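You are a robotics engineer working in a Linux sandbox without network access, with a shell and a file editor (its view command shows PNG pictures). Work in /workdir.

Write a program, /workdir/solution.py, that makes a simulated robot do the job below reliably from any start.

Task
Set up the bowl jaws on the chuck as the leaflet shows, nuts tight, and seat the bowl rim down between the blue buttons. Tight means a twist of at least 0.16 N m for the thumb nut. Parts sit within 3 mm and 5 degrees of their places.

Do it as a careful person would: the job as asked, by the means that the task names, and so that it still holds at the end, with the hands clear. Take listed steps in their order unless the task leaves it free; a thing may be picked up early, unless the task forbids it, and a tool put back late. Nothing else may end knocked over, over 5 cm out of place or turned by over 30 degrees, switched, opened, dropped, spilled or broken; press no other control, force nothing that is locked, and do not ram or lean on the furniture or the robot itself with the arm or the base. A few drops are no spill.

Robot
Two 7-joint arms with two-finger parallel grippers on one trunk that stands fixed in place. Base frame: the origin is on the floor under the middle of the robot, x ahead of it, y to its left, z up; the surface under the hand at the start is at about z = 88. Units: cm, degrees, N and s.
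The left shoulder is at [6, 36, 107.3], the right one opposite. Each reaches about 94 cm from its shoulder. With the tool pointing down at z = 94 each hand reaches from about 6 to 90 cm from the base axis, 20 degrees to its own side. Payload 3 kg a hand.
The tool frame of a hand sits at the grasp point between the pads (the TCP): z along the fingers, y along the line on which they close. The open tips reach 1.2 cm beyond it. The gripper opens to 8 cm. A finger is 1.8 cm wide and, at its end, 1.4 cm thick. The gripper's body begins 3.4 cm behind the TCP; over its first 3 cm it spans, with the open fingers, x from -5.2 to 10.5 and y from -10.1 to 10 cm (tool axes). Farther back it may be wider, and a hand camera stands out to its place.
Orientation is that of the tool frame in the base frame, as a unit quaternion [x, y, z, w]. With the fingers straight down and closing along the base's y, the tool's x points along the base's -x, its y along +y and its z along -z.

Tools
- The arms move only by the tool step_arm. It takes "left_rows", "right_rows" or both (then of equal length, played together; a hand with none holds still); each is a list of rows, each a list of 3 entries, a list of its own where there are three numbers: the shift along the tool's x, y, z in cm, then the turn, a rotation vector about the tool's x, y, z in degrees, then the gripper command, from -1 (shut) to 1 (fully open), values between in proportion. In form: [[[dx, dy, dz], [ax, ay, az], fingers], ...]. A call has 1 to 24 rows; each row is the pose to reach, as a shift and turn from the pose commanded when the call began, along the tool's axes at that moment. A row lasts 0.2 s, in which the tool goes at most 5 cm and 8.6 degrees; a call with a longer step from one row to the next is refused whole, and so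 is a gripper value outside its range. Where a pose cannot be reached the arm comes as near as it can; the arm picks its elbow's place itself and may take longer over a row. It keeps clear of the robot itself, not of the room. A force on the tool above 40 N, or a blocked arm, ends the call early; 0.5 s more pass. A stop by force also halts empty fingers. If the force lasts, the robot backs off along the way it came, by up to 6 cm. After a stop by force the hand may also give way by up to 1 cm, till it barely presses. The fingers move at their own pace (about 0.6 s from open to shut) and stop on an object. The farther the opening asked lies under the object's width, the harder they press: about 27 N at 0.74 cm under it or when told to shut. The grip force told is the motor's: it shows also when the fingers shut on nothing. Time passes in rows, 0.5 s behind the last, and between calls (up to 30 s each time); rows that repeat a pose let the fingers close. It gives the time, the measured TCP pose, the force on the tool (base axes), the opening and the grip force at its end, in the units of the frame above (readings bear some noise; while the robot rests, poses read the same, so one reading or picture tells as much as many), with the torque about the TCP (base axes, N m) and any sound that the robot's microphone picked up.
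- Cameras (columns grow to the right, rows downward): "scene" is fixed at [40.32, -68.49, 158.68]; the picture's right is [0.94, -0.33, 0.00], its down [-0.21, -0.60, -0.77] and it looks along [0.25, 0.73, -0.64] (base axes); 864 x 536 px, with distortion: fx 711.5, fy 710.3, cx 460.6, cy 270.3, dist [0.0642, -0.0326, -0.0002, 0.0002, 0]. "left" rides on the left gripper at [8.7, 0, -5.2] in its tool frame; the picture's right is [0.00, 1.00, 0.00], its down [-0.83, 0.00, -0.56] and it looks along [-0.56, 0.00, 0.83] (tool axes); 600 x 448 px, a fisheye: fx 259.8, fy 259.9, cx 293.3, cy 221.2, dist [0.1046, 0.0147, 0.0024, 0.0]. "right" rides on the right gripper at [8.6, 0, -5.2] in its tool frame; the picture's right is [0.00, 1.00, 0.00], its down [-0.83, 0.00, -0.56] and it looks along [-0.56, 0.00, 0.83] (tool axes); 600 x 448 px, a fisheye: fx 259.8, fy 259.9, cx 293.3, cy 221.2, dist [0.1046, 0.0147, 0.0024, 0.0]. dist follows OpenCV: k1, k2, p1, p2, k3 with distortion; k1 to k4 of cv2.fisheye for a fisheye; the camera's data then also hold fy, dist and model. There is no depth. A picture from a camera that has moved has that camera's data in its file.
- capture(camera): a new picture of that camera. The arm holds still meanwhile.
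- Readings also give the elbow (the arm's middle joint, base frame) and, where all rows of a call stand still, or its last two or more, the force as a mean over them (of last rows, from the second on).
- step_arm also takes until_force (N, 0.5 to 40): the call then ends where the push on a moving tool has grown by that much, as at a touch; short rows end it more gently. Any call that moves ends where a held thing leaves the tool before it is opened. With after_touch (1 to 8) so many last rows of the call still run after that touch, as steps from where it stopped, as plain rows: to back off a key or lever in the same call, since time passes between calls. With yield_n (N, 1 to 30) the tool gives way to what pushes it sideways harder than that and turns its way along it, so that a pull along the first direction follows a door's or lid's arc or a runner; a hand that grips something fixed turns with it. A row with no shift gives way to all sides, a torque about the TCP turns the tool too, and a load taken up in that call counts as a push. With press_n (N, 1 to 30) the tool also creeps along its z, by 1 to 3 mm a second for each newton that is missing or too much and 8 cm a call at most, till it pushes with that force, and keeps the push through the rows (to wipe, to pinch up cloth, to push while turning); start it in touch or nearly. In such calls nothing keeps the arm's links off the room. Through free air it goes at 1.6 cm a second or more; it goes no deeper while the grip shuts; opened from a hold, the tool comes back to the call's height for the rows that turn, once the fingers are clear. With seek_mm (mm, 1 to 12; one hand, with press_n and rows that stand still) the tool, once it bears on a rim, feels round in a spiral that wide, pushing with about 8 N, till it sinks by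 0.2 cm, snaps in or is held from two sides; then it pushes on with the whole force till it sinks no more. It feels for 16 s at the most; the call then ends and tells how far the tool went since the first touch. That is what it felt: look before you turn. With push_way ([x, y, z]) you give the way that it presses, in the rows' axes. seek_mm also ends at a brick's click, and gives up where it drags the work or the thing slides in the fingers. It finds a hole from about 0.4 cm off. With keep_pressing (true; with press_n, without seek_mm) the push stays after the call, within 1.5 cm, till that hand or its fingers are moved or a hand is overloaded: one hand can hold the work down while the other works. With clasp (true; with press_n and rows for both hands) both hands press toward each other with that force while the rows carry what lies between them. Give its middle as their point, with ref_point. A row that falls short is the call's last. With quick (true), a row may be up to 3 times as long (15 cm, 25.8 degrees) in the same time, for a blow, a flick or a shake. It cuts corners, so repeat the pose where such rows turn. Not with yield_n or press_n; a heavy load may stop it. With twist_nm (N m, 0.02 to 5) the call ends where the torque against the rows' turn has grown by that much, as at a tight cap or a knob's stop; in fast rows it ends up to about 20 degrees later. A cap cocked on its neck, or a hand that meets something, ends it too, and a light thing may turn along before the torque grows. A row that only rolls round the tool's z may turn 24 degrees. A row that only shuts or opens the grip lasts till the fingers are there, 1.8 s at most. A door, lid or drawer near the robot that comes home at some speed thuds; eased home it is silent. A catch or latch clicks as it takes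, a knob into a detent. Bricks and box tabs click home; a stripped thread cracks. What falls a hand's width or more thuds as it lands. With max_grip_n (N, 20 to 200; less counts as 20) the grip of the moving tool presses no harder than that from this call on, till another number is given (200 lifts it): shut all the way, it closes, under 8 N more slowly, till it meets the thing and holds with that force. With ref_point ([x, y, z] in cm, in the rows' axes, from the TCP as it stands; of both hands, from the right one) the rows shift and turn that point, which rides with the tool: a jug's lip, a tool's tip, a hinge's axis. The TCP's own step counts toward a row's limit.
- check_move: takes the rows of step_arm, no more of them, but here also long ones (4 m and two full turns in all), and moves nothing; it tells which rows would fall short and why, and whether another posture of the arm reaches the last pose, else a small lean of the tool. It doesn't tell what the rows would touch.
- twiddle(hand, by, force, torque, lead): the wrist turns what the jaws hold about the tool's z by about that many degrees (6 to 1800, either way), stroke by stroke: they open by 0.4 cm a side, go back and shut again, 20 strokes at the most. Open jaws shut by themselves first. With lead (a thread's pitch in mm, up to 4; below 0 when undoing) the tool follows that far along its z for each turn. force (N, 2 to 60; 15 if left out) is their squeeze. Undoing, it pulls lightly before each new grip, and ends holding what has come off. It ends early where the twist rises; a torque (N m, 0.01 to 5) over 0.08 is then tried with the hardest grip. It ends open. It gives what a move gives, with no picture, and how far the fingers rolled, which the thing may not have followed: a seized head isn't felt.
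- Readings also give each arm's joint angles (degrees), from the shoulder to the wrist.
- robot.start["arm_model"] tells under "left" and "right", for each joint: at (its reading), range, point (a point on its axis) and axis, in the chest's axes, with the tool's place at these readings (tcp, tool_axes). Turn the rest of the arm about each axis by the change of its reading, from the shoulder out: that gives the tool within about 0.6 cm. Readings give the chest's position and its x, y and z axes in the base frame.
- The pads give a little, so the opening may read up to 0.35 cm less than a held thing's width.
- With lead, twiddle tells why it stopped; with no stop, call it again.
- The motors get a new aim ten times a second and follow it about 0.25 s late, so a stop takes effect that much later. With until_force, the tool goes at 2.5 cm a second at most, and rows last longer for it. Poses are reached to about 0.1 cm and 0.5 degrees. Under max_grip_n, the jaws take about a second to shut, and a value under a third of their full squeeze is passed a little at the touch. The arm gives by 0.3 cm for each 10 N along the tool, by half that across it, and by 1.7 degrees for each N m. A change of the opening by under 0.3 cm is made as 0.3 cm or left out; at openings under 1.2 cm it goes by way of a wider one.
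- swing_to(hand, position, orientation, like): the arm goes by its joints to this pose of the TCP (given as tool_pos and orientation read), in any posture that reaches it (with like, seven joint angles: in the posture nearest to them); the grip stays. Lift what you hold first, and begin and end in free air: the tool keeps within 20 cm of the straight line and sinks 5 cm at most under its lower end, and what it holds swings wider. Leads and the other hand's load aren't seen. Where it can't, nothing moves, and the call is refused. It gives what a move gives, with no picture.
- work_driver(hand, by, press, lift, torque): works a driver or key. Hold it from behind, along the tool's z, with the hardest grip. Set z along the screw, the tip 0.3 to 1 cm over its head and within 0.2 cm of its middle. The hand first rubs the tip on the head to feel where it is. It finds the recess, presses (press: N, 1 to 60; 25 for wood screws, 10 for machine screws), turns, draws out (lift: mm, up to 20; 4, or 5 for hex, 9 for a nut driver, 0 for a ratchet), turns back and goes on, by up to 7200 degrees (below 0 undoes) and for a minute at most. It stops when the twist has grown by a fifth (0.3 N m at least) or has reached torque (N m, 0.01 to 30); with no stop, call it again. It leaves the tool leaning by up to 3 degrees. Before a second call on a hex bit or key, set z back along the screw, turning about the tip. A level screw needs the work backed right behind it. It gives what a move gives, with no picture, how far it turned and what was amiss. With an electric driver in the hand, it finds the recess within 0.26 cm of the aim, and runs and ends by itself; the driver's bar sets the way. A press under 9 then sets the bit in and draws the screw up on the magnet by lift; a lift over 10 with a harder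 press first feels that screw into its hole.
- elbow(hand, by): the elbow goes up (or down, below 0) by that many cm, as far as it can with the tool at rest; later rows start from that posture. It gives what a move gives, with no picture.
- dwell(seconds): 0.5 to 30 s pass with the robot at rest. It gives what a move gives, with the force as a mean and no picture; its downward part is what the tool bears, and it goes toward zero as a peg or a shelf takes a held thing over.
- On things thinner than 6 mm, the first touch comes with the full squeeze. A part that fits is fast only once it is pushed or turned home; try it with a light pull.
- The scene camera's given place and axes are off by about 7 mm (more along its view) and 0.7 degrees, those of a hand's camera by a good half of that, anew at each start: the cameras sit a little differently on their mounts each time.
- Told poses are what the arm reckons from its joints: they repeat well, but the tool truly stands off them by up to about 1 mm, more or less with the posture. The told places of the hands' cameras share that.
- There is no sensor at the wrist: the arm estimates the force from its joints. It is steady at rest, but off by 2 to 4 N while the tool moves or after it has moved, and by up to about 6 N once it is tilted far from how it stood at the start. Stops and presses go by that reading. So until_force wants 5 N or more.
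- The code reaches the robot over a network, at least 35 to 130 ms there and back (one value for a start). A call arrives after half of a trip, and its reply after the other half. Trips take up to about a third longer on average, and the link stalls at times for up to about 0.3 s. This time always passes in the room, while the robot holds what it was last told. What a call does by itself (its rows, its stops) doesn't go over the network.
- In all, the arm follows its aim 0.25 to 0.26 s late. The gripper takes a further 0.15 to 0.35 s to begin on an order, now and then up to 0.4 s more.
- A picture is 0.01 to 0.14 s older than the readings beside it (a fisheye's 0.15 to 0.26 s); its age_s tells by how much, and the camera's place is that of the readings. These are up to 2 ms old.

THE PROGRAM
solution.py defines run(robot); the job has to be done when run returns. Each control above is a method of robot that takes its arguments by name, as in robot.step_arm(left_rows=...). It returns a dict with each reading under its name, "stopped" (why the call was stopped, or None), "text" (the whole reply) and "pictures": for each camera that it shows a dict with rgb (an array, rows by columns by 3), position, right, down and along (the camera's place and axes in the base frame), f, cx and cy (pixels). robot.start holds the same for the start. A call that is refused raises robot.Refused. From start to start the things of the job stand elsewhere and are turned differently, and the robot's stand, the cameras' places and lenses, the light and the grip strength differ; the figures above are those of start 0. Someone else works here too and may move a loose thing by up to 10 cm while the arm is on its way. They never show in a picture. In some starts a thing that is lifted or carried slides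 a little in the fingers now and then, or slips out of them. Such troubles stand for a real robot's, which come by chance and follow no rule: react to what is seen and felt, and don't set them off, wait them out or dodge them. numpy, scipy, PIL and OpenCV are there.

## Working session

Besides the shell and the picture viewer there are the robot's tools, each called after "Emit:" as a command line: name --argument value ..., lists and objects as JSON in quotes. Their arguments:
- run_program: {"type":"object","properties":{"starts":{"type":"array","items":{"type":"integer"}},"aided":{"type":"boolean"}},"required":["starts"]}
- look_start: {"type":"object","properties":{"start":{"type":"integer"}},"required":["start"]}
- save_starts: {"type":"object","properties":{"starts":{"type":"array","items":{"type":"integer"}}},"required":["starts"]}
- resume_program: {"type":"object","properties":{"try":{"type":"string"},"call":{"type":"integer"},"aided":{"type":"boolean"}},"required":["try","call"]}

Start 0 reads:
time: 0.0
left_tool_pos: [59.8, 34.85, 123.78]
left_orientation: [-0.002, 1.0, -0.001, 0.001]
left_wrist_force: [0.0, 0.0, 0.0]
left_moment: [0.0, 0.0, 0.0]
left_width: 8.0
left_grip_force: 0.0
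left_joint angles: [1.4, -4.1, -0.3, 98.8, 0.0, 85.1, 1.4]
left_elbow: [12.0, 35.9, 139.4]
right_tool_pos: [60.54, -18.59, 121.15]
right_orientation: [0.001, 1.0, 0.0, 0.0]
right_wrist_force: [0.0, 0.0, 0.0]
right_moment: [0.0, 0.0, 0.0]
right_width: 8.0
right_grip_force: 0.1
right_joint angles: [12.6, 2.0, 5.3, 95.4, -0.2, 82.6, 17.9]
right_elbow: [14.91, -33.21, 138.6]
chest position: [-0.01, -0.01, 107.28]
chest axes: [[1.0, -0.0004, 0.0], [0.0004, 1.0, 0.0], [0.0, 0.0, 1.0]]
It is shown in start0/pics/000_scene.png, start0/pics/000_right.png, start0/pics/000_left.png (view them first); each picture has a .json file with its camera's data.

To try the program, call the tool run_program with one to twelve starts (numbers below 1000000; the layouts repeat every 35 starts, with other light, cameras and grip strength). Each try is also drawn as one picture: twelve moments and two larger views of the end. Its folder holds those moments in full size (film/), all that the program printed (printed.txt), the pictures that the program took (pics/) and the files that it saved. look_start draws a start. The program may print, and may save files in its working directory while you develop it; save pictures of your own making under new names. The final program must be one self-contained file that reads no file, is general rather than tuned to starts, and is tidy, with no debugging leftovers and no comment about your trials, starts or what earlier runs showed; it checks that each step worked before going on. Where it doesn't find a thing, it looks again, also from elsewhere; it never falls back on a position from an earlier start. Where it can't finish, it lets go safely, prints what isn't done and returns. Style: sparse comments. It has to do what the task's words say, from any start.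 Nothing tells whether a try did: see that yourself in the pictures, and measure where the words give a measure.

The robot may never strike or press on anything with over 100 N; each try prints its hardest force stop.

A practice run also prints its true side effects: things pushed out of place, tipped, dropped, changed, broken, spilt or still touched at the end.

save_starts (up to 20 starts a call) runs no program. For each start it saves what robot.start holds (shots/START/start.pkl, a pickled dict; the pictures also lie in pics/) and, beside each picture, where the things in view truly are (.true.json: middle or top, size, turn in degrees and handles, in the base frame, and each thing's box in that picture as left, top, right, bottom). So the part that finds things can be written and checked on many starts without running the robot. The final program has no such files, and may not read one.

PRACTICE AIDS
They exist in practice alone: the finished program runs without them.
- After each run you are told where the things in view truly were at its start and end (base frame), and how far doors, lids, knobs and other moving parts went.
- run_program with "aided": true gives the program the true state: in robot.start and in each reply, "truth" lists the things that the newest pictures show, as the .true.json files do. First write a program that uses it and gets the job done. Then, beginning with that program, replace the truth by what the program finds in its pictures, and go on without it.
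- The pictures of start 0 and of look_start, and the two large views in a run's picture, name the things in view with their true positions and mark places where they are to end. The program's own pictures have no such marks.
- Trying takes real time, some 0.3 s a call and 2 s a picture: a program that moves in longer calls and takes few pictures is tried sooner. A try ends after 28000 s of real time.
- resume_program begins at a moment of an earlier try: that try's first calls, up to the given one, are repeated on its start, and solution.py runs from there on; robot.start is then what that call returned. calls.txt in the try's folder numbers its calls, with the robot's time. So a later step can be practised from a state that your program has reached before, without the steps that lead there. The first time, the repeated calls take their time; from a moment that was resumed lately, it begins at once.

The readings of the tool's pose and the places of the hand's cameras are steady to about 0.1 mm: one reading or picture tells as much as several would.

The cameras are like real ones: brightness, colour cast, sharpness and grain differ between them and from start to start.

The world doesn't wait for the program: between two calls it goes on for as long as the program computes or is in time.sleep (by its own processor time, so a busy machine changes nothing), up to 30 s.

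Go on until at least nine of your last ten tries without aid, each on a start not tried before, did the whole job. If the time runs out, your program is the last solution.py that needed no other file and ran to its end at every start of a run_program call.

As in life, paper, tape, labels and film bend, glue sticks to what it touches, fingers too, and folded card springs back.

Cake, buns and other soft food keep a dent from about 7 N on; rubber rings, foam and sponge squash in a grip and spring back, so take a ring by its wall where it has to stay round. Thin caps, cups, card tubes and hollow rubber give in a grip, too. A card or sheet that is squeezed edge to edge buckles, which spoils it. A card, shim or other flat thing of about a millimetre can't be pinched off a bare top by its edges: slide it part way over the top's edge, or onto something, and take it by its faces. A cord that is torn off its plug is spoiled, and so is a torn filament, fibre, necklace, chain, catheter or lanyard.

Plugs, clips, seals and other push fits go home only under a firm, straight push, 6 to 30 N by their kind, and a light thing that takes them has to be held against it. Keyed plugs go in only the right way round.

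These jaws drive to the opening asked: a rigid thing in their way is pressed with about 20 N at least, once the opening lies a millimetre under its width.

```bash
cd /workdir; ls -laR . | head -50; cat start0/pics/*.json; nproc; free -g; python3 -c "import cv2, scipy, numpy; print(cv2.__version__, scipy.__version__, numpy.__version__)"
```

```text
.:
total 16
drwxr-xr-x  4 agent agent 4096 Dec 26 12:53 .
drwxr-xr-x 22 root  root  4096 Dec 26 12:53 ..
drwxr-xr-x  2 agent agent 4096 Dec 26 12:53 pics
drwxr-xr-x  3 agent agent 4096 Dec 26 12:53 start0

./pics:
total 8
drwxr-xr-x 2 agent agent 4096 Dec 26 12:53 .
drwxr-xr-x 4 agent agent 4096 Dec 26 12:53 ..

./start0:
total 12
drwxr-xr-x 3 agent agent 4096 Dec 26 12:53 .
drwxr-xr-x 4 agent agent 4096 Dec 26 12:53 ..
drwxr-xr-x 2 agent agent 4096 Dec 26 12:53 pics

./start0/pics:
total 1400
drwxr-xr-x 2 agent agent   4096 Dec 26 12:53 .
drwxr-xr-x 3 agent agent   4096 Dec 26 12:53 ..
-rw-r--r-- 1 agent agent    262 Jan  1  1970 000_left.json
-rw-r--r-- 1 agent agent 326087 Jan  1  1970 000_left.png
-rw-r--r-- 1 agent agent    266 Jan  1  1970 000_right.json
-rw-r--r-- 1 agent agent 400890 Jan  1  1970 000_right.png
-rw-r--r-- 1 agent agent    271 Jan  1  1970 000_scene.json
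-rw-r--r-- 1 agent agent 682729 Jan  1  1970 000_scene.png
{"position": [51.1, 34.9, 128.99], "right": [-0.0029, 1.0, -0.0017], "down": [0.8257, 0.0033, 0.5641], "along": [0.5641, 0.0003, -0.8257], "f": 259.8, "cx": 293.3, "cy": 221.2, "fy": 259.9, "dist": [0.1046, 0.0147, 0.0024, 0.0], "model": "fisheye", "age_s": 0.2}{"position": [51.87, -18.55, 126.32], "right": [0.0022, 1.0, -0.0002], "down": [0.8272, -0.0018, 0.562], "along": [0.562, -0.0015, -0.8272], "f": 259.8, "cx": 293.3, "cy": 221.2, "fy": 259.9, "dist": [0.1046, 0.0147, 0.0024, 0.0], "model": "fisheye", "age_s": 0.177}{"position": [40.32, -68.49, 158.68], "right": [0.944, -0.33, 0.0], "down": [-0.2106, -0.6025, -0.7698], "along": [0.254, 0.7267, -0.6383], "f": 711.5, "cx": 460.6, "cy": 270.3, "fy": 710.3, "dist": [0.0642, -0.0326, -0.0002, 0.0002, 0], "model": "radial", "age_s": 0.07}2
               total        used        free      shared  buff/cache   available
Mem:               3           0           3           0           0           3
Swap:              0           0           0
4.12.0 1.16.1 2.3.5
```

View /workdir/start0/pics/000_scene.png

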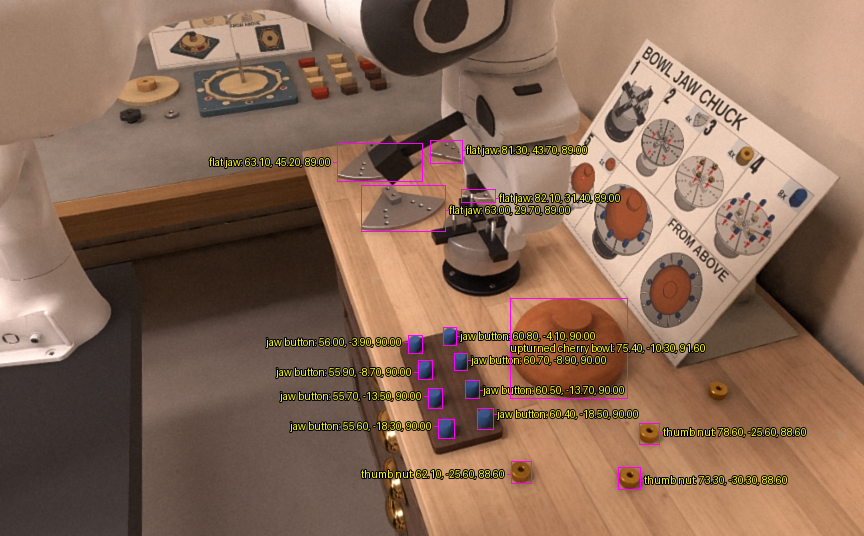

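View /workdir/start0/pics/000_right.png

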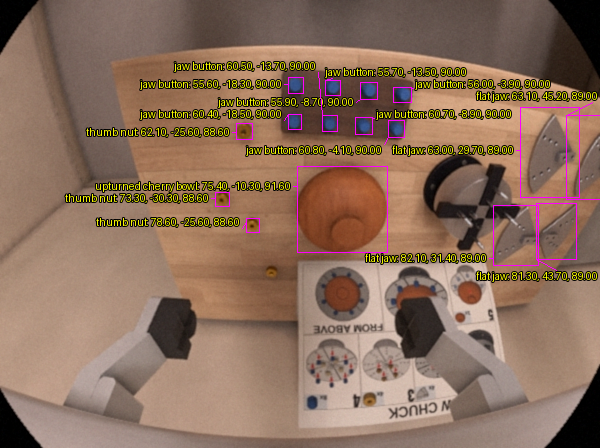

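View /workdir/start0/pics/000_left.png

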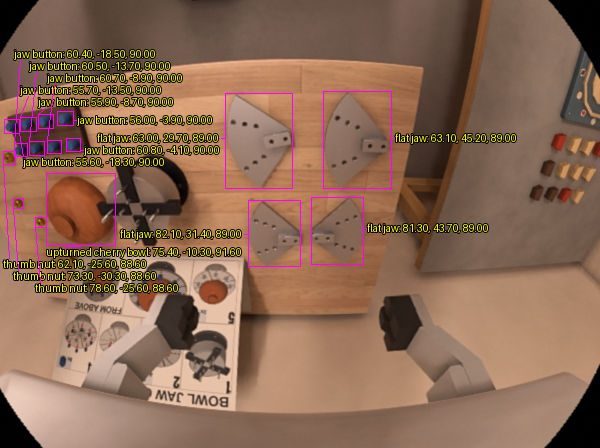

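Emit:
save_starts --starts '[0,1,2,3,4,5,6,7,8,9,10,11,12,13,14,15,16,17,18,19]'

```text
shots/0: start.pkl, pics/000_scene.true.json, pics/000_right.true.json, pics/000_left.true.json
shots/1: start.pkl, pics/000_scene.true.json, pics/000_right.true.json, pics/000_left.true.json
shots/2: start.pkl, pics/000_scene.true.json, pics/000_right.true.json, pics/000_left.true.json
shots/3: start.pkl, pics/000_scene.true.json, pics/000_right.true.json, pics/000_left.true.json
shots/4: start.pkl, pics/000_scene.true.json, pics/000_right.true.json, pics/000_left.true.json
shots/5: start.pkl, pics/000_scene.true.json, pics/000_right.true.json, pics/000_left.true.json
shots/6: start.pkl, pics/000_scene.true.json, pics/000_right.true.json, pics/000_left.true.json
shots/7: start.pkl, pics/000_scene.true.json, pics/000_right.true.json, pics/000_left.true.json
shots/8: start.pkl, pics/000_scene.true.json, pics/000_right.true.json, pics/000_left.true.json
shots/9: start.pkl, pics/000_scene.true.json, pics/000_right.true.json, pics/000_left.true.json
shots/10: start.pkl, pics/000_scene.true.json, pics/000_right.true.json, pics/000_left.true.json
shots/11: start.pkl, pics/000_scene.true.json, pics/000_right.true.json, pics/000_left.true.json
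shots/12: start.pkl, pics/000_scene.true.json, pics/000_right.true.json, pics/000_left.true.json
shots/13: start.pkl, pics/000_scene.true.json, pics/000_right.true.json, pics/000_left.true.json
shots/14: start.pkl, pics/000_scene.true.json, pics/000_right.true.json, pics/000_left.true.json
shots/15: start.pkl, pics/000_scene.true.json, pics/000_right.true.json, pics/000_left.true.json
shots/16: start.pkl, pics/000_scene.true.json, pics/000_right.true.json, pics/000_left.true.json
shots/17: start.pkl, pics/000_scene.true.json, pics/000_right.true.json, pics/000_left.true.json
shots/18: start.pkl, pics/000_scene.true.json, pics/000_right.true.json, pics/000_left.true.json
shots/19: start.pkl, pics/000_scene.true.json, pics/000_right.true.json, pics/000_left.true.json
```

Emit:
look_start --start 1

```text
time: 0.0
left_tool_pos: [52.44, 14.82, 126.92]
left_orientation: [-0.001, 1.0, 0.0, 0.0]
left_wrist_force: [0.0, 0.0, 0.0]
left_moment: [0.0, 0.0, 0.0]
left_width: 8.0
left_grip_force: 0.0
left_joint angles: [17.5, -8.1, 6.4, 98.6, 0.9, 89.5, 23.8]
left_elbow: [9.2, 34.01, 139.71]
right_tool_pos: [48.23, -26.28, 124.07]
right_orientation: [0.002, 1.0, 0.001, 0.0]
right_wrist_force: [0.0, 0.0, 0.0]
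right_moment: [0.0, 0.0, 0.0]
right_width: 8.0
right_grip_force: 0.1
right_joint angles: [6.4, -22.5, 5.3, 117.1, 2.1, 85.3, 11.2]
right_elbow: [1.41, -35.71, 139.6]
chest position: [-0.01, 0.01, 107.31]
chest axes: [[1.0, -0.0004, 0.0], [0.0004, 1.0, 0.0], [0.0, 0.0, 1.0]]
pictures: runs/002_start1/pics/000_scene.png, runs/002_start1/pics/000_right.png, runs/002_start1/pics/000_left.png
```

```bash
cd /workdir; ls -R shots/0; cat shots/0/pics/000_scene.true.json; echo; cat shots/0/pics/000_left.true.json; echo; python3 -c "
import pickle
d=pickle.load(open('shots/0/start.pkl','rb'))
for k,v in d.items():
    if k=='pictures':
        for c,p in v.items(): print(c,{a:(b if a!='rgb' else b.shape) for a,b in p.items()})
    else: print(k,repr(v))
"
```

```text
shots/0:
pics
start.pkl

shots/0/pics:
000_left.json
000_left.png
000_left.true.json
000_right.json
000_right.png
000_right.true.json
000_scene.json
000_scene.png
000_scene.true.json
{"time_s": 0.0, "things": [{"name": "flat jaw", "centre": [63.1, 45.2, 89.0], "size": [10.2, 15.9, 2.0], "yaw": -90.0, "tilt": 0, "foot_top_z": [88.0, 90.0], "box": [337, 143, 422, 181]}, {"name": "flat jaw", "centre": [63.0, 29.7, 89.0], "size": [10.2, 15.9, 2.0], "yaw": -79.0, "tilt": 0, "foot_top_z": [88.0, 90.0], "box": [361, 185, 445, 231]}, {"name": "flat jaw", "centre": [81.3, 43.7, 89.0], "size": [10.2, 15.9, 2.0], "yaw": 93.0, "tilt": 0, "foot_top_z": [88.0, 90.0], "box": [430, 140, 462, 163]}, {"name": "flat jaw", "centre": [82.1, 31.4, 89.0], "size": [10.2, 15.9, 2.0], "yaw": -90.0, "tilt": 0, "foot_top_z": [88.0, 90.0], "box": [461, 189, 495, 202]}, {"name": "jaw button", "centre": [56.0, -3.9, 90.0], "size": [1.8, 1.8, 2.6], "yaw": 178.0, "tilt": 0, "foot_top_z": [88.8, 91.3], "box": [408, 335, 422, 353]}, {"name": "jaw button",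 "centre": [55.9, -8.7, 90.0], "size": [1.8, 1.8, 2.6], "yaw": 178.0, "tilt": 0, "foot_top_z": [88.8, 91.3], "box": [418, 360, 432, 379]}, {"name": "jaw button", "centre": [55.7, -13.5, 90.0], "size": [1.8, 1.8, 2.6], "yaw": 178.0, "tilt": 0, "foot_top_z": [88.8, 91.3], "box": [428, 388, 442, 408]}, {"name": "jaw button", "centre": [55.6, -18.3, 90.0], "size": [1.8, 1.8, 2.6], "yaw": 178.0, "tilt": 0, "foot_top_z": [88.8, 91.3], "box": [438, 419, 454, 438]}, {"name": "jaw button", "centre": [60.8, -4.1, 90.0], "size": [1.8, 1.8, 2.6], "yaw": 178.0, "tilt": 0, "foot_top_z": [88.8, 91.3], "box": [443, 327, 456, 345]}, {"name": "jaw button", "centre": [60.7, -8.9, 90.0], "size": [1.8, 1.8, 2.6], "yaw": 178.0, "tilt": 0, "foot_top_z": [88.8, 91.3], "box": [454, 353, 467, 370]}, {"name": "jaw button", "centre": [60.5, -13.7, 90.0], "size": [1.8, 1.8, 2.6], "yaw": 178.0, "tilt": 0, "foot_top_z": [88.8, 91.3], "box": [465, 380, 479, 398]}, {"name": "jaw button", "centre": [60.4, -18.5, 90.0], "size": [1.8, 1.8, 2.6], "yaw": 178.0, "tilt": 0, "foot_top_z": [88.8, 91.3], "box": [477, 408, 493, 429]}, {"name": "upturned cherry bowl", "centre": [75.4, -10.3, 91.6], "size": [15.3, 15.3, 7.2], "yaw": -176.0, "tilt": 0, "foot_top_z": [88.0, 95.2], "box": [510, 298, 627, 398]}, {"name": "thumb nut", "centre": [62.1, -25.6, 88.6], "size": [2.2, 2.2, 1.2], "yaw": -104.0, "tilt": 0, "foot_top_z": [88.0, 89.2], "box": [511, 461, 531, 483]}, {"name": "thumb nut", "centre": [73.3, -30.3, 88.6], "size": [2.2, 2.2, 1.2], "yaw": 177.0, "tilt": 0, "foot_top_z": [88.0, 89.2], "box": [618, 467, 640, 489]}, {"name": "thumb nut", "centre": [78.6, -25.6, 88.6], "size": [2.2, 2.2, 1.2], "yaw": 158.0, "tilt": 0, "foot_top_z": [88.0, 89.2], "box": [639, 423, 659, 444]}]}
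{"time_s": 0.0, "things": [{"name": "flat jaw", "centre": [63.1, 45.2, 89.0], "size": [10.2, 15.9, 2.0], "yaw": -90.0, "tilt": 0, "foot_top_z": [88.0, 90.0], "box": [323, 91, 391, 188]}, {"name": "flat jaw", "centre": [63.0, 29.7, 89.0], "size": [10.2, 15.9, 2.0], "yaw": -79.0, "tilt": 0, "foot_top_z": [88.0, 90.0], "box": [225, 93, 292, 188]}, {"name": "flat jaw", "centre": [81.3, 43.7, 89.0], "size": [10.2, 15.9, 2.0], "yaw": 93.0, "tilt": 0, "foot_top_z": [88.0, 90.0], "box": [311, 197, 363, 264]}, {"name": "flat jaw", "centre": [82.1, 31.4, 89.0], "size": [10.2, 15.9, 2.0], "yaw": -90.0, "tilt": 0, "foot_top_z": [88.0, 90.0], "box": [248, 200, 300, 266]}, {"name": "jaw button", "centre": [56.0, -3.9, 90.0], "size": [1.8, 1.8, 2.6], "yaw": 178.0, "tilt": 0, "foot_top_z": [88.8, 91.3], "box": [57, 111, 73, 125]}, {"name": "jaw button", "centre": [55.9, -8.7, 90.0], "size": [1.8, 1.8, 2.6], "yaw": 178.0, "tilt": 0, "foot_top_z": [88.8, 91.3], "box": [38, 114, 53, 128]}, {"name": "jaw button", "centre": [55.7, -13.5, 90.0], "size": [1.8, 1.8, 2.6], "yaw": 178.0, "tilt": 0, "foot_top_z": [88.8, 91.3], "box": [20, 117, 36, 131]}, {"name": "jaw button", "centre": [55.6, -18.3, 90.0], "size": [1.8, 1.8, 2.6], "yaw": 178.0, "tilt": 0, "foot_top_z": [88.8, 91.3], "box": [4, 119, 19, 133]}, {"name": "jaw button", "centre": [60.8, -4.1, 90.0], "size": [1.8, 1.8, 2.6], "yaw": 178.0, "tilt": 0, "foot_top_z": [88.8, 91.3], "box": [66, 138, 80, 151]}, {"name": "jaw button", "centre": [60.7, -8.9, 90.0], "size": [1.8, 1.8, 2.6], "yaw": 178.0, "tilt": 0, "foot_top_z": [88.8, 91.3], "box": [47, 140, 61, 153]}, {"name": "jaw button", "centre": [60.5, -13.7, 90.0], "size": [1.8, 1.8, 2.6], "yaw": 178.0, "tilt": 0, "foot_top_z": [88.8, 91.3], "box": [29, 141, 44, 155]}, {"name": "jaw button",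 "centre": [60.4, -18.5, 90.0], "size": [1.8, 1.8, 2.6], "yaw": 178.0, "tilt": 0, "foot_top_z": [88.8, 91.3], "box": [14, 143, 27, 156]}, {"name": "upturned cherry bowl", "centre": [75.4, -10.3, 91.6], "size": [15.3, 15.3, 7.2], "yaw": -176.0, "tilt": 0, "foot_top_z": [88.0, 95.2], "box": [46, 173, 115, 245]}, {"name": "thumb nut", "centre": [62.1, -25.6, 88.6], "size": [2.2, 2.2, 1.2], "yaw": -104.0, "tilt": 0, "foot_top_z": [88.0, 89.2], "box": [3, 151, 15, 164]}, {"name": "thumb nut", "centre": [73.3, -30.3, 88.6], "size": [2.2, 2.2, 1.2], "yaw": 177.0, "tilt": 0, "foot_top_z": [88.0, 89.2], "box": [13, 198, 23, 208]}, {"name": "thumb nut", "centre": [78.6, -25.6, 88.6], "size": [2.2, 2.2, 1.2], "yaw": 158.0, "tilt": 0, "foot_top_z": [88.0, 89.2], "box": [35, 217, 46, 227]}]}
stopped None
text 'time: 0.0\nleft_tool_pos: [59.8, 34.85, 123.78]\nleft_orientation: [-0.002, 1.0, -0.001, 0.001]\nleft_wrist_force: [0.0, 0.0, 0.0]\nleft_moment: [0.0, 0.0, 0.0]\nleft_width: 8.0\nleft_grip_force: 0.0\nleft_joint angles: [1.4, -4.1, -0.3, 98.8, 0.0, 85.1, 1.4]\nleft_elbow: [12.0, 35.9, 139.4]\nright_tool_pos: [60.54, -18.59, 121.15]\nright_orientation: [0.001, 1.0, 0.0, 0.0]\nright_wrist_force: [0.0, 0.0, 0.0]\nright_moment: [0.0, 0.0, 0.0]\nright_width: 8.0\nright_grip_force: 0.1\nright_joint angles: [12.6, 2.0, 5.3, 95.4, -0.2, 82.6, 17.9]\nright_elbow: [14.91, -33.21, 138.6]\nchest position: [-0.01, -0.01, 107.28]\nchest axes: [[1.0, -0.0004, 0.0], [0.0004, 1.0, 0.0], [0.0, 0.0, 1.0]]'
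time 0.0
left_tool_pos [59.8, 34.85, 123.78]
left_orientation [-0.002, 1.0, -0.001, 0.001]
left_wrist_force [0.0, 0.0, 0.0]
left_moment [0.0, 0.0, 0.0]
left_width 8.0
left_grip_force 0.0
left_joint angles [1.4, -4.1, -0.3, 98.8, 0.0, 85.1, 1.4]
left_elbow [12.0, 35.9, 139.4]
right_tool_pos [60.54, -18.59, 121.15]
right_orientation [0.001, 1.0, 0.0, 0.0]
right_wrist_force [0.0, 0.0, 0.0]
right_moment [0.0, 0.0, 0.0]
right_width 8.0
right_grip_force 0.1
right_joint angles [12.6, 2.0, 5.3, 95.4, -0.2, 82.6, 17.9]
right_elbow [14.91, -33.21, 138.6]
chest position [-0.01, -0.01, 107.28]
chest axes [[1.0, -0.0004, 0.0], [0.0004, 1.0, 0.0], [0.0, 0.0, 1.0]]
scene {'position': array([ 40.32, -68.49, 158.68]), 'right': array([ 0.944, -0.33 ,  0.   ]), 'down': array([-0.2106, -0.6025, -0.7698]), 'along': array([ 0.254 ,  0.7267, -0.6383]), 'f': 711.5, 'cx': 460.6, 'cy': 270.3, 'fy': 710.3, 'dist': array([ 0.0642, -0.0326, -0.0002,  0.0002,  0.    ]), 'model': 'radial', 'age_s': 0.07, 'rgb': (536, 864, 3)}
right {'position': array([ 51.87, -18.55, 126.32]), 'right': array([ 2.2e-03,  1.0e+00, -2.0e-04]), 'down': array([ 0.8272, -0.0018,  0.562 ]), 'along': array([ 0.562 , -0.0015, -0.8272]), 'f': 259.8, 'cx': 293.3, 'cy': 221.2, 'fy': 259.9, 'dist': array([0.1046, 0.0147, 0.0024, 0.    ]), 'model': 'fisheye', 'age_s': 0.177, 'rgb': (448, 600, 3)}
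left {'position': array([ 51.1 ,  34.9 , 128.99]), 'right': array([-0.0029,  1.    , -0.0017]), 'down': array([0.8257, 0.0033, 0.5641]), 'along': array([ 5.641e-01,  3.000e-04, -8.257e-01]), 'f': 259.8, 'cx': 293.3, 'cy': 221.2, 'fy': 259.9, 'dist': array([0.1046, 0.0147, 0.0024, 0.    ]), 'model': 'fisheye', 'age_s': 0.2, 'rgb': (448, 600, 3)}
arm_model {'left': {'at': [1.44, -4.07, -0.27, 98.81, 0.04, 85.13, 1.4], 'range': [[-164.0, 164.0], [-99.0, 99.0], [-164.0, 164.0], [6.0, 174.0], [-164.0, 164.0], [-33.0, 179.0], [-209.0, 119.0]], 'point': [[6.0, 36.0, 0.0], [6.0, 36.0, 0.0], [3.76, 36.06, 31.52], [11.98, 35.89, 32.11], [50.93, 35.09, 37.16], [50.93, 35.09, 37.16], [59.75, 34.9, 26.48]], 'axis': [[0.0, 0.0, -1.0], [0.0251, 0.9997, 0.0], [0.071, -0.0018, -0.9975], [0.0204, 0.9998, -0.0003], [-0.9964, 0.0204, 0.0826], [0.0204, 0.9998, -0.0011], [-0.0023, 0.0011, 1.0]], 'slides': [False, False, False, False, False, False, False], 'tcp': [59.77, 34.89, 16.48], 'tool_axes': [[-1.0, -0.0041, -0.0023], [-0.0041, 1.0, -0.0011], [0.0023, -0.0011, -1.0]]}, 'right': {'at': [12.56, 1.99, 5.26, 95.41, -0.16, 82.61, 17.89], 'range': [[-164.0, 164.0], [-99.0, 99.0], [-164.0, 164.0], [6.0, 174.0], [-164.0, 164.0], [-33.0, 179.0], [-209.0, 119.0]], 'point': [[6.0, -36.0, 0.0], [6.0, -36.0, 0.0], [7.07, -35.76, 31.58], [14.92, -33.24, 31.3], [52.19, -21.27, 34.54], [52.19, -21.27, 34.54], [60.56, -18.57, 23.84]], 'axis': [[0.0, 0.0, 1.0], [-0.2175, 0.9761, 0.0], [0.0339, 0.0075, 0.9994], [-0.306, 0.952, 0.0032], [0.944, 0.3038, -0.1286], [-0.3063, 0.9519, 0.0003], [-0.0001, 0.0003, -1.0]], 'slides': [False, False, False, False, False, False, False], 'tcp': [60.56, -18.57, 13.84], 'tool_axes': [[-1.0, 0.0009, 0.0001], [0.0009, 1.0, 0.0003], [-0.0001, 0.0003, -1.0]]}}
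```

View /workdir/runs/002_start1/pics/000_scene.png

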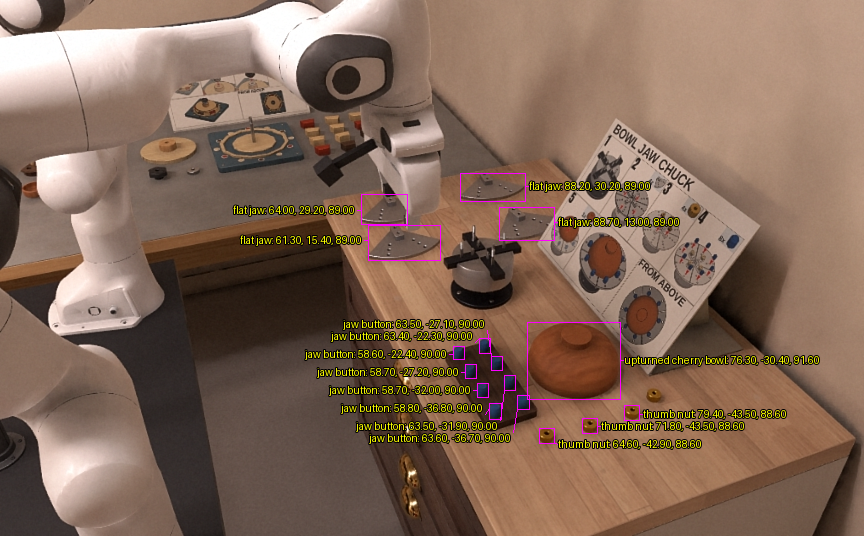

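Emit:
save_starts --starts '[20,21,22,23,24,25,26,27,28,29,30,31,32,33,34]'

```text
shots/20: start.pkl, pics/000_scene.true.json, pics/000_right.true.json, pics/000_left.true.json
shots/21: start.pkl, pics/000_scene.true.json, pics/000_right.true.json, pics/000_left.true.json
shots/22: start.pkl, pics/000_scene.true.json, pics/000_right.true.json, pics/000_left.true.json
shots/23: start.pkl, pics/000_scene.true.json, pics/000_right.true.json, pics/000_left.true.json
shots/24: start.pkl, pics/000_scene.true.json, pics/000_right.true.json, pics/000_left.true.json
shots/25: start.pkl, pics/000_scene.true.json, pics/000_right.true.json, pics/000_left.true.json
shots/26: start.pkl, pics/000_scene.true.json, pics/000_right.true.json, pics/000_left.true.json
shots/27: start.pkl, pics/000_scene.true.json, pics/000_right.true.json, pics/000_left.true.json
shots/28: start.pkl, pics/000_scene.true.json, pics/000_right.true.json, pics/000_left.true.json
shots/29: start.pkl, pics/000_scene.true.json, pics/000_right.true.json, pics/000_left.true.json
shots/30: start.pkl, pics/000_scene.true.json, pics/000_right.true.json, pics/000_left.true.json
shots/31: start.pkl, pics/000_scene.true.json, pics/000_right.true.json, pics/000_left.true.json
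shots/32: start.pkl, pics/000_scene.true.json, pics/000_right.true.json, pics/000_left.true.json
shots/33: start.pkl, pics/000_scene.true.json, pics/000_right.true.json, pics/000_left.true.json
shots/34: start.pkl, pics/000_scene.true.json, pics/000_right.true.json, pics/000_left.true.json
```

```bash
cd /workdir; mkdir -p tmp; cat > tmp/mont.py <<'E'
import pickle, numpy as np, cv2, sys
def load(s): return pickle.load(open(f'shots/{s}/start.pkl','rb'))
ims=[]
for s in range(12):
    im=load(s)['pictures']['scene']['rgb'][:,:,::-1].copy()
    im=cv2.resize(im,(576,357),interpolation=cv2.INTER_AREA)
    cv2.putText(im,str(s),(5,25),0,0.8,(0,255,255),2)
    ims.append(im)
cv2.imwrite('tmp/m.png',np.vstack([np.hstack(ims[i:i+3]) for i in range(0,12,3)]))
E
python3 tmp/mont.py
```

```text
(no output)
```

View /workdir/tmp/m.png

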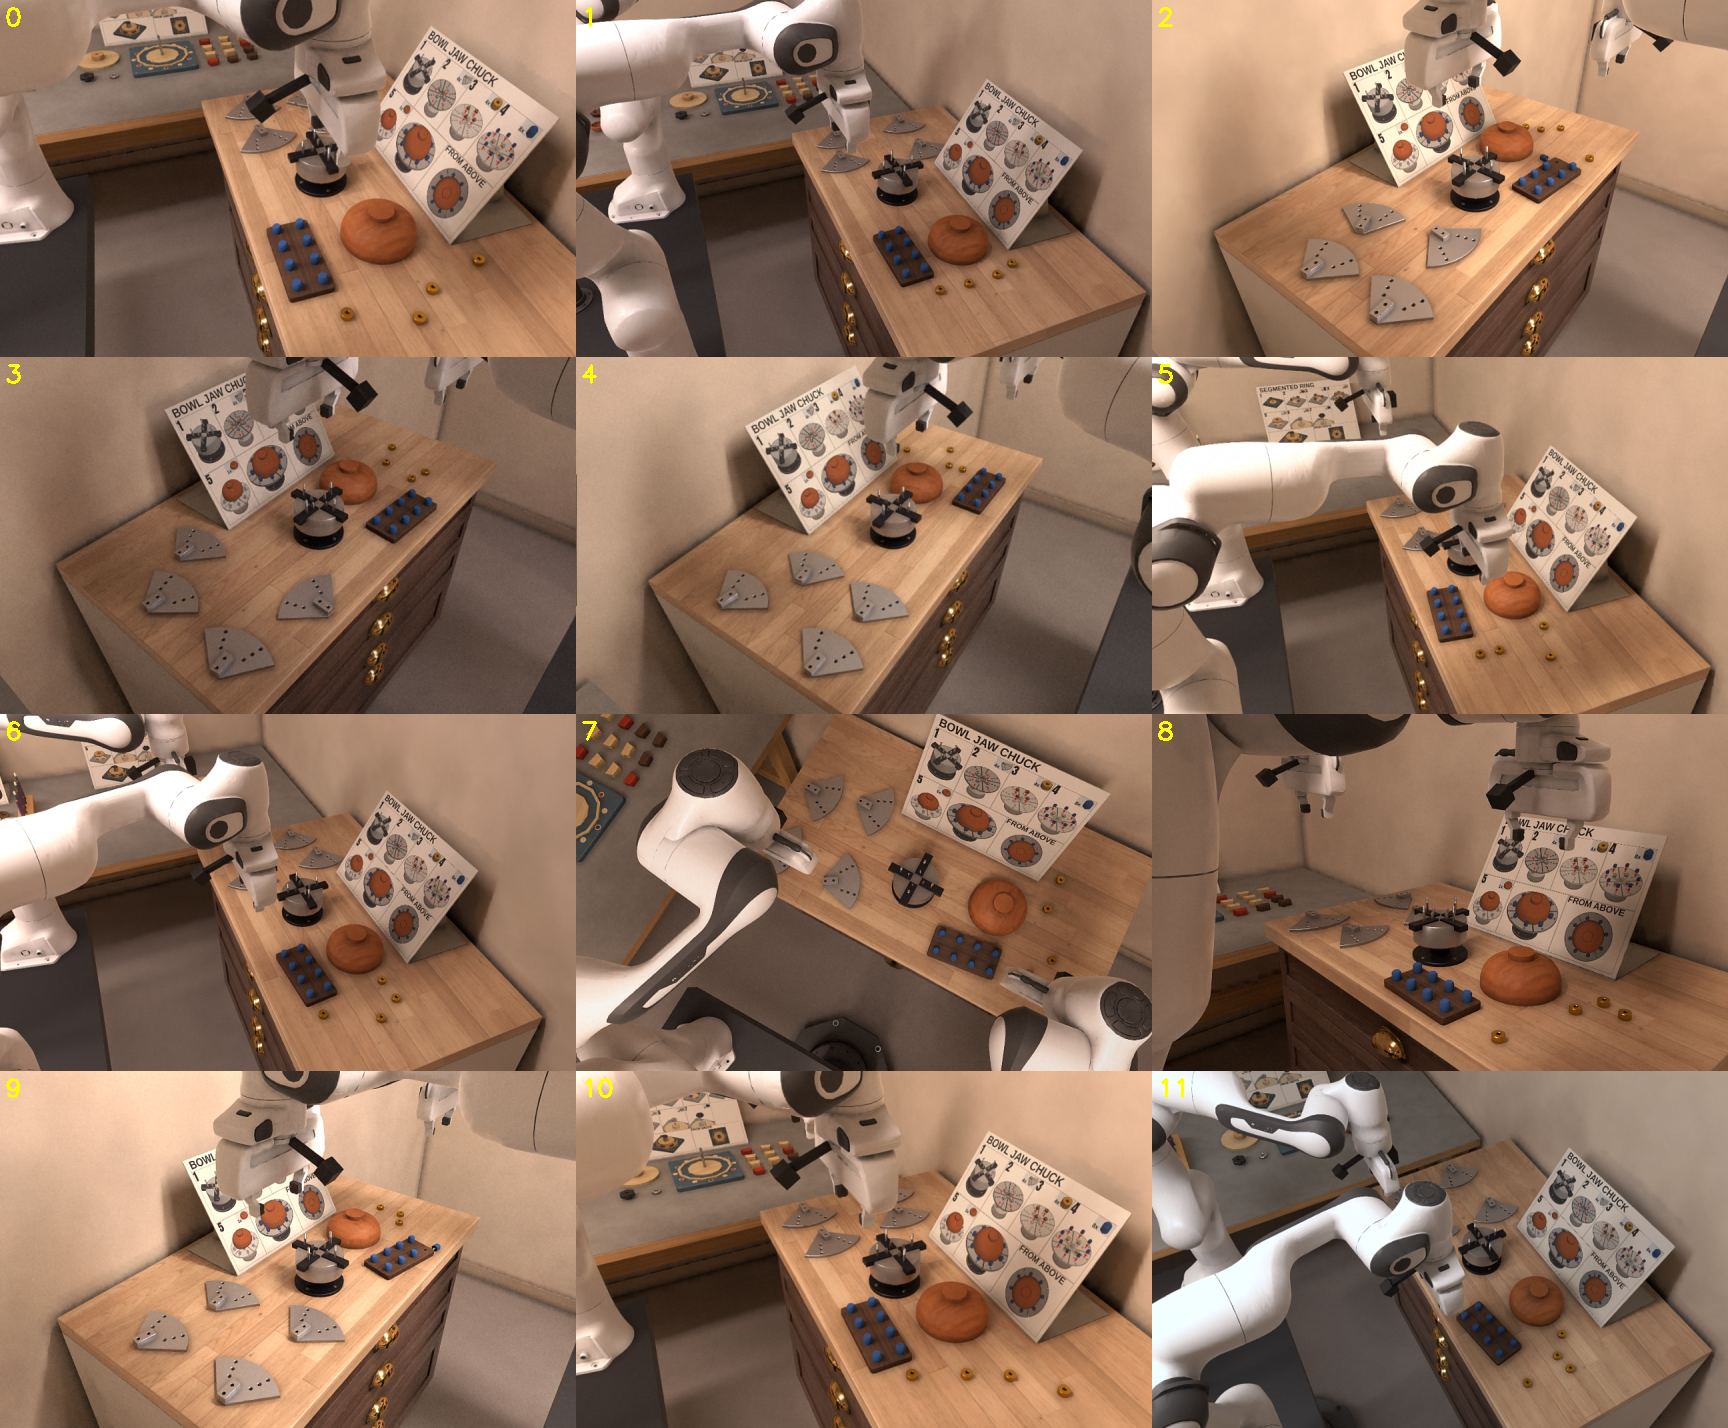

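```bash
cd /workdir; cat > tmp/tab.py <<'E'
import pickle, numpy as np, json
def load(s): return pickle.load(open(f'shots/{s}/start.pkl','rb'))
names=set()
for s in range(35):
    d=load(s)
    th={}
    for c in ('scene','left','right'):
        for t in json.load(open(f'shots/{s}/pics/000_{c}.true.json'))['things']:
            th[(t['name'],tuple(t['centre']))]=t; names.add(t['name'])
    g=lambda n:[t for k,t in th.items() if k[0]==n]
    b=[t for k,t in th.items() if 'bowl' in k[0]]
    bt=np.array([t['centre'] for t in g('jaw button')])
    print(s,'L',np.round(d['left_tool_pos']).tolist(),'R',np.round(d['right_tool_pos']).tolist(),'bowl',[(t['centre'],t['size'][1:]) for t in b],'btn',len(bt),bt.mean(0).round(0),g('jaw button')[0]['yaw'])
    print('    jaws',[(round(t['centre'][0]),round(t['centre'][1]),t['yaw']) for t in g('flat jaw')],g('flat jaw')[0]['size'],'nuts',[(round(t['centre'][0]),round(t['centre'][1])) for t in g('thumb nut')])
print(names)
E
python3 tmp/tab.py
```

```text
0 L [60.0, 35.0, 124.0] R [61.0, -19.0, 121.0] bowl [([75.4, -10.3, 91.6], [15.3, 7.2])] btn 8 [ 58. -11.  90.] 178.0
    jaws [(63, 45, -90.0), (63, 30, -79.0), (81, 44, 93.0), (82, 31, -90.0)] [10.2, 15.9, 2.0] nuts [(62, -26), (73, -30), (79, -26)]
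1 L [52.0, 15.0, 127.0] R [48.0, -26.0, 124.0] bowl [([76.3, -30.4, 91.6], [15.3, 7.2])] btn 8 [ 61. -30.  90.] -179.0
    jaws [(64, 29, -92.0), (61, 15, -90.0), (88, 30, -95.0), (89, 13, -81.0)] [10.2, 15.9, 2.0] nuts [(65, -43), (72, -44), (79, -44)]
2 L [63.0, 26.0, 124.0] R [53.0, -17.0, 117.0] bowl [([77.1, -13.6, 91.6], [15.3, 7.2])] btn 8 [60. -6. 90.] 172.0
    jaws [(63, 45, -90.0), (65, 27, 173.0), (81, 46, -91.0), (84, 32, -68.0)] [10.2, 15.9, 2.0] nuts [(56, -22), (74, -28), (78, -26)]
3 L [60.0, 26.0, 128.0] R [57.0, -18.0, 117.0] bowl [([75.9, -8.8, 91.6], [15.3, 7.2])] btn 8 [58. -7. 90.] 176.0
    jaws [(61, 46, -80.0), (58, 27, -2.0), (82, 45, -95.0), (89, 32, -87.0)] [10.2, 15.9, 2.0] nuts [(63, -27), (65, -22), (74, -24)]
4 L [60.0, 17.0, 126.0] R [53.0, -19.0, 123.0] bowl [([75.7, -15.0, 91.6], [15.3, 7.2])] btn 8 [ 59. -23.  90.] -180.0
    jaws [(62, 43, -91.0), (61, 27, -91.0), (88, 41, -100.0), (79, 27, -84.0)] [10.2, 15.9, 2.0] nuts [(68, -30), (77, -38), (73, -30)]
5 L [53.0, 29.0, 125.0] R [58.0, -30.0, 118.0] bowl [([75.9, -13.6, 91.6], [15.3, 7.2])] btn 8 [ 58. -13.  90.] 172.0
    jaws [(61, 40, -91.0), (63, 20, -91.0), (86, 42, -84.0), (88, 28, 96.0)] [10.2, 15.9, 2.0] nuts [(79, -26), (60, -28), (65, -29)]
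6 L [49.0, 24.0, 123.0] R [54.0, -19.0, 122.0] bowl [([82.3, -15.0, 91.6], [15.3, 7.2])] btn 8 [ 67. -17.  90.] -176.0
    jaws [(67, 41, -68.0), (67, 25, -104.0), (87, 40, -94.0), (91, 27, -96.0)] [10.2, 15.9, 2.0] nuts [(66, -30), (78, -36), (84, -33)]
7 L [55.0, 30.0, 127.0] R [56.0, -28.0, 117.0] bowl [([76.0, -17.3, 91.6], [15.3, 7.2])] btn 8 [ 61. -15.  90.] -173.0
    jaws [(63, 42, -87.0), (62, 23, -57.0), (82, 40, -92.0), (85, 25, -88.0)] [10.2, 15.9, 2.0] nuts [(70, -36), (64, -32), (91, -29)]
8 L [54.0, 30.0, 119.0] R [66.0, -19.0, 119.0] bowl [([72.7, -10.9, 91.6], [15.3, 7.2])] btn 8 [57. -3. 90.] 178.0
    jaws [(60, 46, -93.0), (64, 31, -77.0), (85, 47, -179.0), (83, 31, -93.0)] [10.2, 15.9, 2.0] nuts [(56, -20), (72, -23), (78, -25)]
9 L [61.0, 30.0, 125.0] R [59.0, -27.0, 121.0] bowl [([75.7, -18.5, 91.6], [15.3, 7.2])] btn 8 [ 59. -16.  90.] 166.0
    jaws [(64, 39, -87.0), (62, 19, -96.0), (86, 40, -101.0), (84, 23, -84.0)] [10.2, 15.9, 2.0] nuts [(68, -32), (70, -36), (77, -36)]
10 L [58.0, 28.0, 122.0] R [53.0, -11.0, 125.0] bowl [([76.2, -5.7, 91.6], [15.3, 7.2])] btn 8 [59. -3. 90.] 177.0
    jaws [(62, 46, -90.0), (63, 31, -84.0), (87, 46, -90.0), (85, 34, -89.0)] [10.2, 15.9, 2.0] nuts [(61, -16), (70, -20), (77, -24)]
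11 L [53.0, 9.0, 120.0] R [49.0, -28.0, 121.0] bowl [([81.2, -26.1, 91.6], [15.3, 7.2])] btn 8 [ 64. -28.  90.] -170.0
    jaws [(66, 30, -88.0), (68, 12, -103.0), (86, 31, -85.0), (89, 10, -96.0)] [10.2, 15.9, 2.0] nuts [(66, -45), (77, -42), (82, -38)]
12 L [58.0, 16.0, 120.0] R [56.0, -26.0, 124.0] bowl [([76.8, -18.3, 91.6], [15.3, 7.2])] btn 8 [ 58. -18.  90.] -177.0
    jaws [(64, 39, -92.0), (63, 22, -102.0), (84, 43, -91.0), (84, 29, -91.0)] [10.2, 15.9, 2.0] nuts [(61, -35), (73, -36), (82, -35)]
13 L [65.0, 23.0, 121.0] R [60.0, -25.0, 123.0] bowl [([73.7, -11.6, 91.6], [15.3, 7.2])] btn 8 [ 58. -16.  90.] -175.0
    jaws [(62, 42, -86.0), (62, 25, 35.0), (81, 42, -87.0), (82, 28, -107.0)] [10.2, 15.9, 2.0] nuts [(71, -35), (74, -24), (69, -28)]
14 L [55.0, 21.0, 125.0] R [59.0, -31.0, 123.0] bowl [([77.1, -19.0, 91.6], [15.3, 7.2])] btn 8 [ 61. -14.  90.] 171.0
    jaws [(63, 42, -96.0), (62, 26, -115.0), (91, 42, -91.0), (83, 26, -95.0)] [10.2, 15.9, 2.0] nuts [(67, -36), (61, -34), (67, -30)]
15 L [51.0, 35.0, 127.0] R [47.0, -10.0, 124.0] bowl [([80.6, -10.1, 91.6], [15.3, 7.2])] btn 8 [66. -2. 90.] 179.0
    jaws [(66, 51, -87.0), (68, 31, -75.0), (92, 51, -91.0), (94, 37, -95.0)] [10.2, 15.9, 2.0] nuts [(69, -17), (66, -24), (74, -22)]
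16 L [50.0, 15.0, 121.0] R [58.0, -25.0, 118.0] bowl [([77.0, -21.2, 91.6], [15.3, 7.2])] btn 8 [ 60. -20.  90.] -166.0
    jaws [(63, 36, -85.0), (63, 14, -78.0), (84, 37, -90.0), (88, 19, -104.0)] [10.2, 15.9, 2.0] nuts [(57, -34), (58, -39), (78, -37)]
17 L [60.0, 26.0, 118.0] R [50.0, -28.0, 125.0] bowl [([74.9, -16.5, 91.6], [15.3, 7.2])] btn 8 [ 59. -14.  90.] -172.0
    jaws [(63, 39, -92.0), (64, 24, -91.0), (88, 41, -99.0), (90, 25, -91.0)] [10.2, 15.9, 2.0] nuts [(63, -34), (61, -28), (75, -33)]
18 L [47.0, 29.0, 126.0] R [58.0, -13.0, 126.0] bowl [([75.4, -9.5, 91.6], [15.3, 7.2])] btn 8 [58. -7. 90.] -171.0
    jaws [(64, 53, -92.0), (62, 38, -81.0), (85, 51, -102.0), (85, 37, -93.0)] [10.2, 15.9, 2.0] nuts [(56, -21), (70, -24), (79, -26)]
19 L [53.0, 27.0, 120.0] R [51.0, -19.0, 121.0] bowl [([77.1, -19.0, 91.6], [15.3, 7.2])] btn 8 [ 61. -13.  90.] 167.0
    jaws [(61, 40, -92.0), (62, 24, 119.0), (93, 39, -90.0), (83, 26, -96.0)] [10.2, 15.9, 2.0] nuts [(55, -26), (62, -30), (67, -35)]
20 L [64.0, 24.0, 124.0] R [62.0, -32.0, 119.0] bowl [([76.4, -14.0, 91.6], [15.3, 7.2])] btn 8 [ 59. -20.  90.] 178.0
    jaws [(63, 41, -80.0), (62, 25, -68.0), (92, 40, -80.0), (82, 26, -90.0)] [10.2, 15.9, 2.0] nuts [(73, -37), (64, -36), (76, -31)]
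21 L [52.0, 12.0, 120.0] R [55.0, -27.0, 126.0] bowl [([76.6, -28.8, 91.6], [15.3, 7.2])] btn 8 [ 60. -23.  90.] -170.0
    jaws [(61, 31, -98.0), (63, 15, -98.0), (89, 31, -104.0), (91, 15, -95.0)] [10.2, 15.9, 2.0] nuts [(68, -40), (74, -46), (72, -40)]
22 L [57.0, 18.0, 122.0] R [57.0, -36.0, 121.0] bowl [([75.4, -20.3, 91.6], [15.3, 7.2])] btn 8 [ 60. -16.  90.] 175.0
    jaws [(63, 36, -104.0), (61, 21, -87.0), (84, 36, -81.0), (80, 22, -88.0)] [10.2, 15.9, 2.0] nuts [(62, -36), (68, -33), (72, -41)]
23 L [54.0, 21.0, 120.0] R [52.0, -24.0, 125.0] bowl [([76.5, -20.9, 91.6], [15.3, 7.2])] btn 8 [ 61. -20.  90.] -176.0
    jaws [(64, 31, -92.0), (62, 16, -104.0), (84, 32, -92.0), (90, 13, -92.0)] [10.2, 15.9, 2.0] nuts [(62, -42), (76, -36), (88, -43)]
24 L [61.0, 25.0, 124.0] R [56.0, -33.0, 125.0] bowl [([76.2, -17.9, 91.6], [15.3, 7.2])] btn 8 [ 61. -20.  90.] 177.0
    jaws [(64, 36, -105.0), (63, 18, -105.0), (92, 36, -76.0), (82, 21, -88.0)] [10.2, 15.9, 2.0] nuts [(68, -35), (63, -39), (83, -32)]
25 L [54.0, 20.0, 124.0] R [47.0, -21.0, 119.0] bowl [([77.5, -19.5, 91.6], [15.3, 7.2])] btn 8 [ 62. -16.  90.] 178.0
    jaws [(64, 40, -99.0), (64, 21, 88.0), (85, 40, -98.0), (87, 27, -90.0)] [10.2, 15.9, 2.0] nuts [(61, -28), (70, -35), (78, -33)]
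26 L [65.0, 22.0, 119.0] R [50.0, -26.0, 122.0] bowl [([76.0, -16.2, 91.6], [15.3, 7.2])] btn 8 [ 59. -21.  90.] 174.0
    jaws [(62, 41, -94.0), (63, 23, -114.0), (89, 40, -98.0), (83, 24, -105.0)] [10.2, 15.9, 2.0] nuts [(62, -35), (70, -35), (67, -30)]
27 L [53.0, 26.0, 128.0] R [50.0, -12.0, 121.0] bowl [([73.4, -8.9, 91.6], [15.3, 7.2])] btn 8 [59. -9. 90.] 176.0
    jaws [(61, 50, -95.0), (63, 31, -100.0), (83, 51, -100.0), (88, 35, -95.0)] [10.2, 15.9, 2.0] nuts [(65, -26), (71, -24), (79, -26)]
28 L [62.0, 26.0, 125.0] R [49.0, -28.0, 128.0] bowl [([74.1, -18.4, 91.6], [15.3, 7.2])] btn 8 [ 58. -22.  90.] 171.0
    jaws [(64, 34, -88.0), (64, 17, -74.0), (89, 37, -85.0), (83, 22, -88.0)] [10.2, 15.9, 2.0] nuts [(55, -36), (65, -40), (67, -32)]
29 L [60.0, 30.0, 119.0] R [55.0, -27.0, 122.0] bowl [([77.1, -16.6, 91.6], [15.3, 7.2])] btn 8 [ 62. -13.  90.] 173.0
    jaws [(62, 40, -91.0), (61, 24, -99.0), (80, 40, -79.0), (86, 25, -81.0)] [10.2, 15.9, 2.0] nuts [(62, -31), (74, -29), (92, -31)]
30 L [44.0, 31.0, 127.0] R [66.0, -20.0, 120.0] bowl [([77.5, -2.5, 91.6], [15.3, 7.2])] btn 8 [58. -4. 90.] -169.0
    jaws [(64, 52, -84.0), (63, 33, -180.0), (85, 50, -88.0), (82, 36, -87.0)] [10.2, 15.9, 2.0] nuts [(68, -21), (76, -18), (77, -25)]
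31 L [62.0, 25.0, 124.0] R [55.0, -26.0, 124.0] bowl [([77.1, -19.0, 91.6], [15.3, 7.2])] btn 8 [ 61. -17.  90.] -165.0
    jaws [(63, 41, -89.0), (62, 20, -62.0), (84, 42, -116.0), (88, 26, -87.0)] [10.2, 15.9, 2.0] nuts [(64, -32), (68, -36), (69, -31)]
32 L [59.0, 35.0, 122.0] R [57.0, -25.0, 121.0] bowl [([73.3, -8.7, 91.6], [15.3, 7.2])] btn 8 [ 57. -10.  90.] 178.0
    jaws [(63, 46, -92.0), (61, 33, -89.0), (81, 44, -80.0), (86, 31, -85.0)] [10.2, 15.9, 2.0] nuts [(64, -29), (81, -22), (80, -31)]
33 L [54.0, 14.0, 127.0] R [51.0, -20.0, 125.0] bowl [([77.1, -11.1, 91.6], [15.3, 7.2])] btn 8 [ 59. -22.  90.] -177.0
    jaws [(64, 40, -90.0), (64, 26, -80.0), (93, 40, -80.0), (82, 26, -90.0)] [10.2, 15.9, 2.0] nuts [(72, -24), (71, -31), (73, -37)]
34 L [62.0, 32.0, 121.0] R [60.0, -23.0, 123.0] bowl [([76.0, -10.4, 91.6], [15.3, 7.2])] btn 8 [ 58. -17.  90.] 179.0
    jaws [(62, 45, -100.0), (64, 28, -93.0), (89, 46, -77.0), (91, 28, -82.0)] [10.2, 15.9, 2.0] nuts [(76, -31), (70, -28), (71, -24)]
{'thumb nut', 'jaw button', 'upturned cherry bowl', 'flat jaw'}
```

```bash
cd /workdir; cat > tmp/mont2.py <<'E'
import pickle, numpy as np, cv2, sys
def load(s): return pickle.load(open(f'shots/{s}/start.pkl','rb'))
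ims=[]
for s in range(12,35):
    im=load(s)['pictures']['scene']['rgb'][:,:,::-1].copy()
    im=cv2.resize(im,(400,248),interpolation=cv2.INTER_AREA)
    cv2.putText(im,str(s),(5,25),0,0.8,(0,255,255),2)
    ims.append(im)
ims.append(ims[0]*0)
cv2.imwrite('tmp/m.png',np.vstack([np.hstack(ims[i:i+4]) for i in range(0,24,4)]))
im=load(10)['pictures']['scene']['rgb'][:,:,::-1].copy()
cv2.imwrite('tmp/l.png',cv2.resize(im[80:420,510:850],None,fx=3.5,fy=3.5,interpolation=cv2.INTER_CUBIC))
E
python3 tmp/mont2.py
```

```text
(no output)
```

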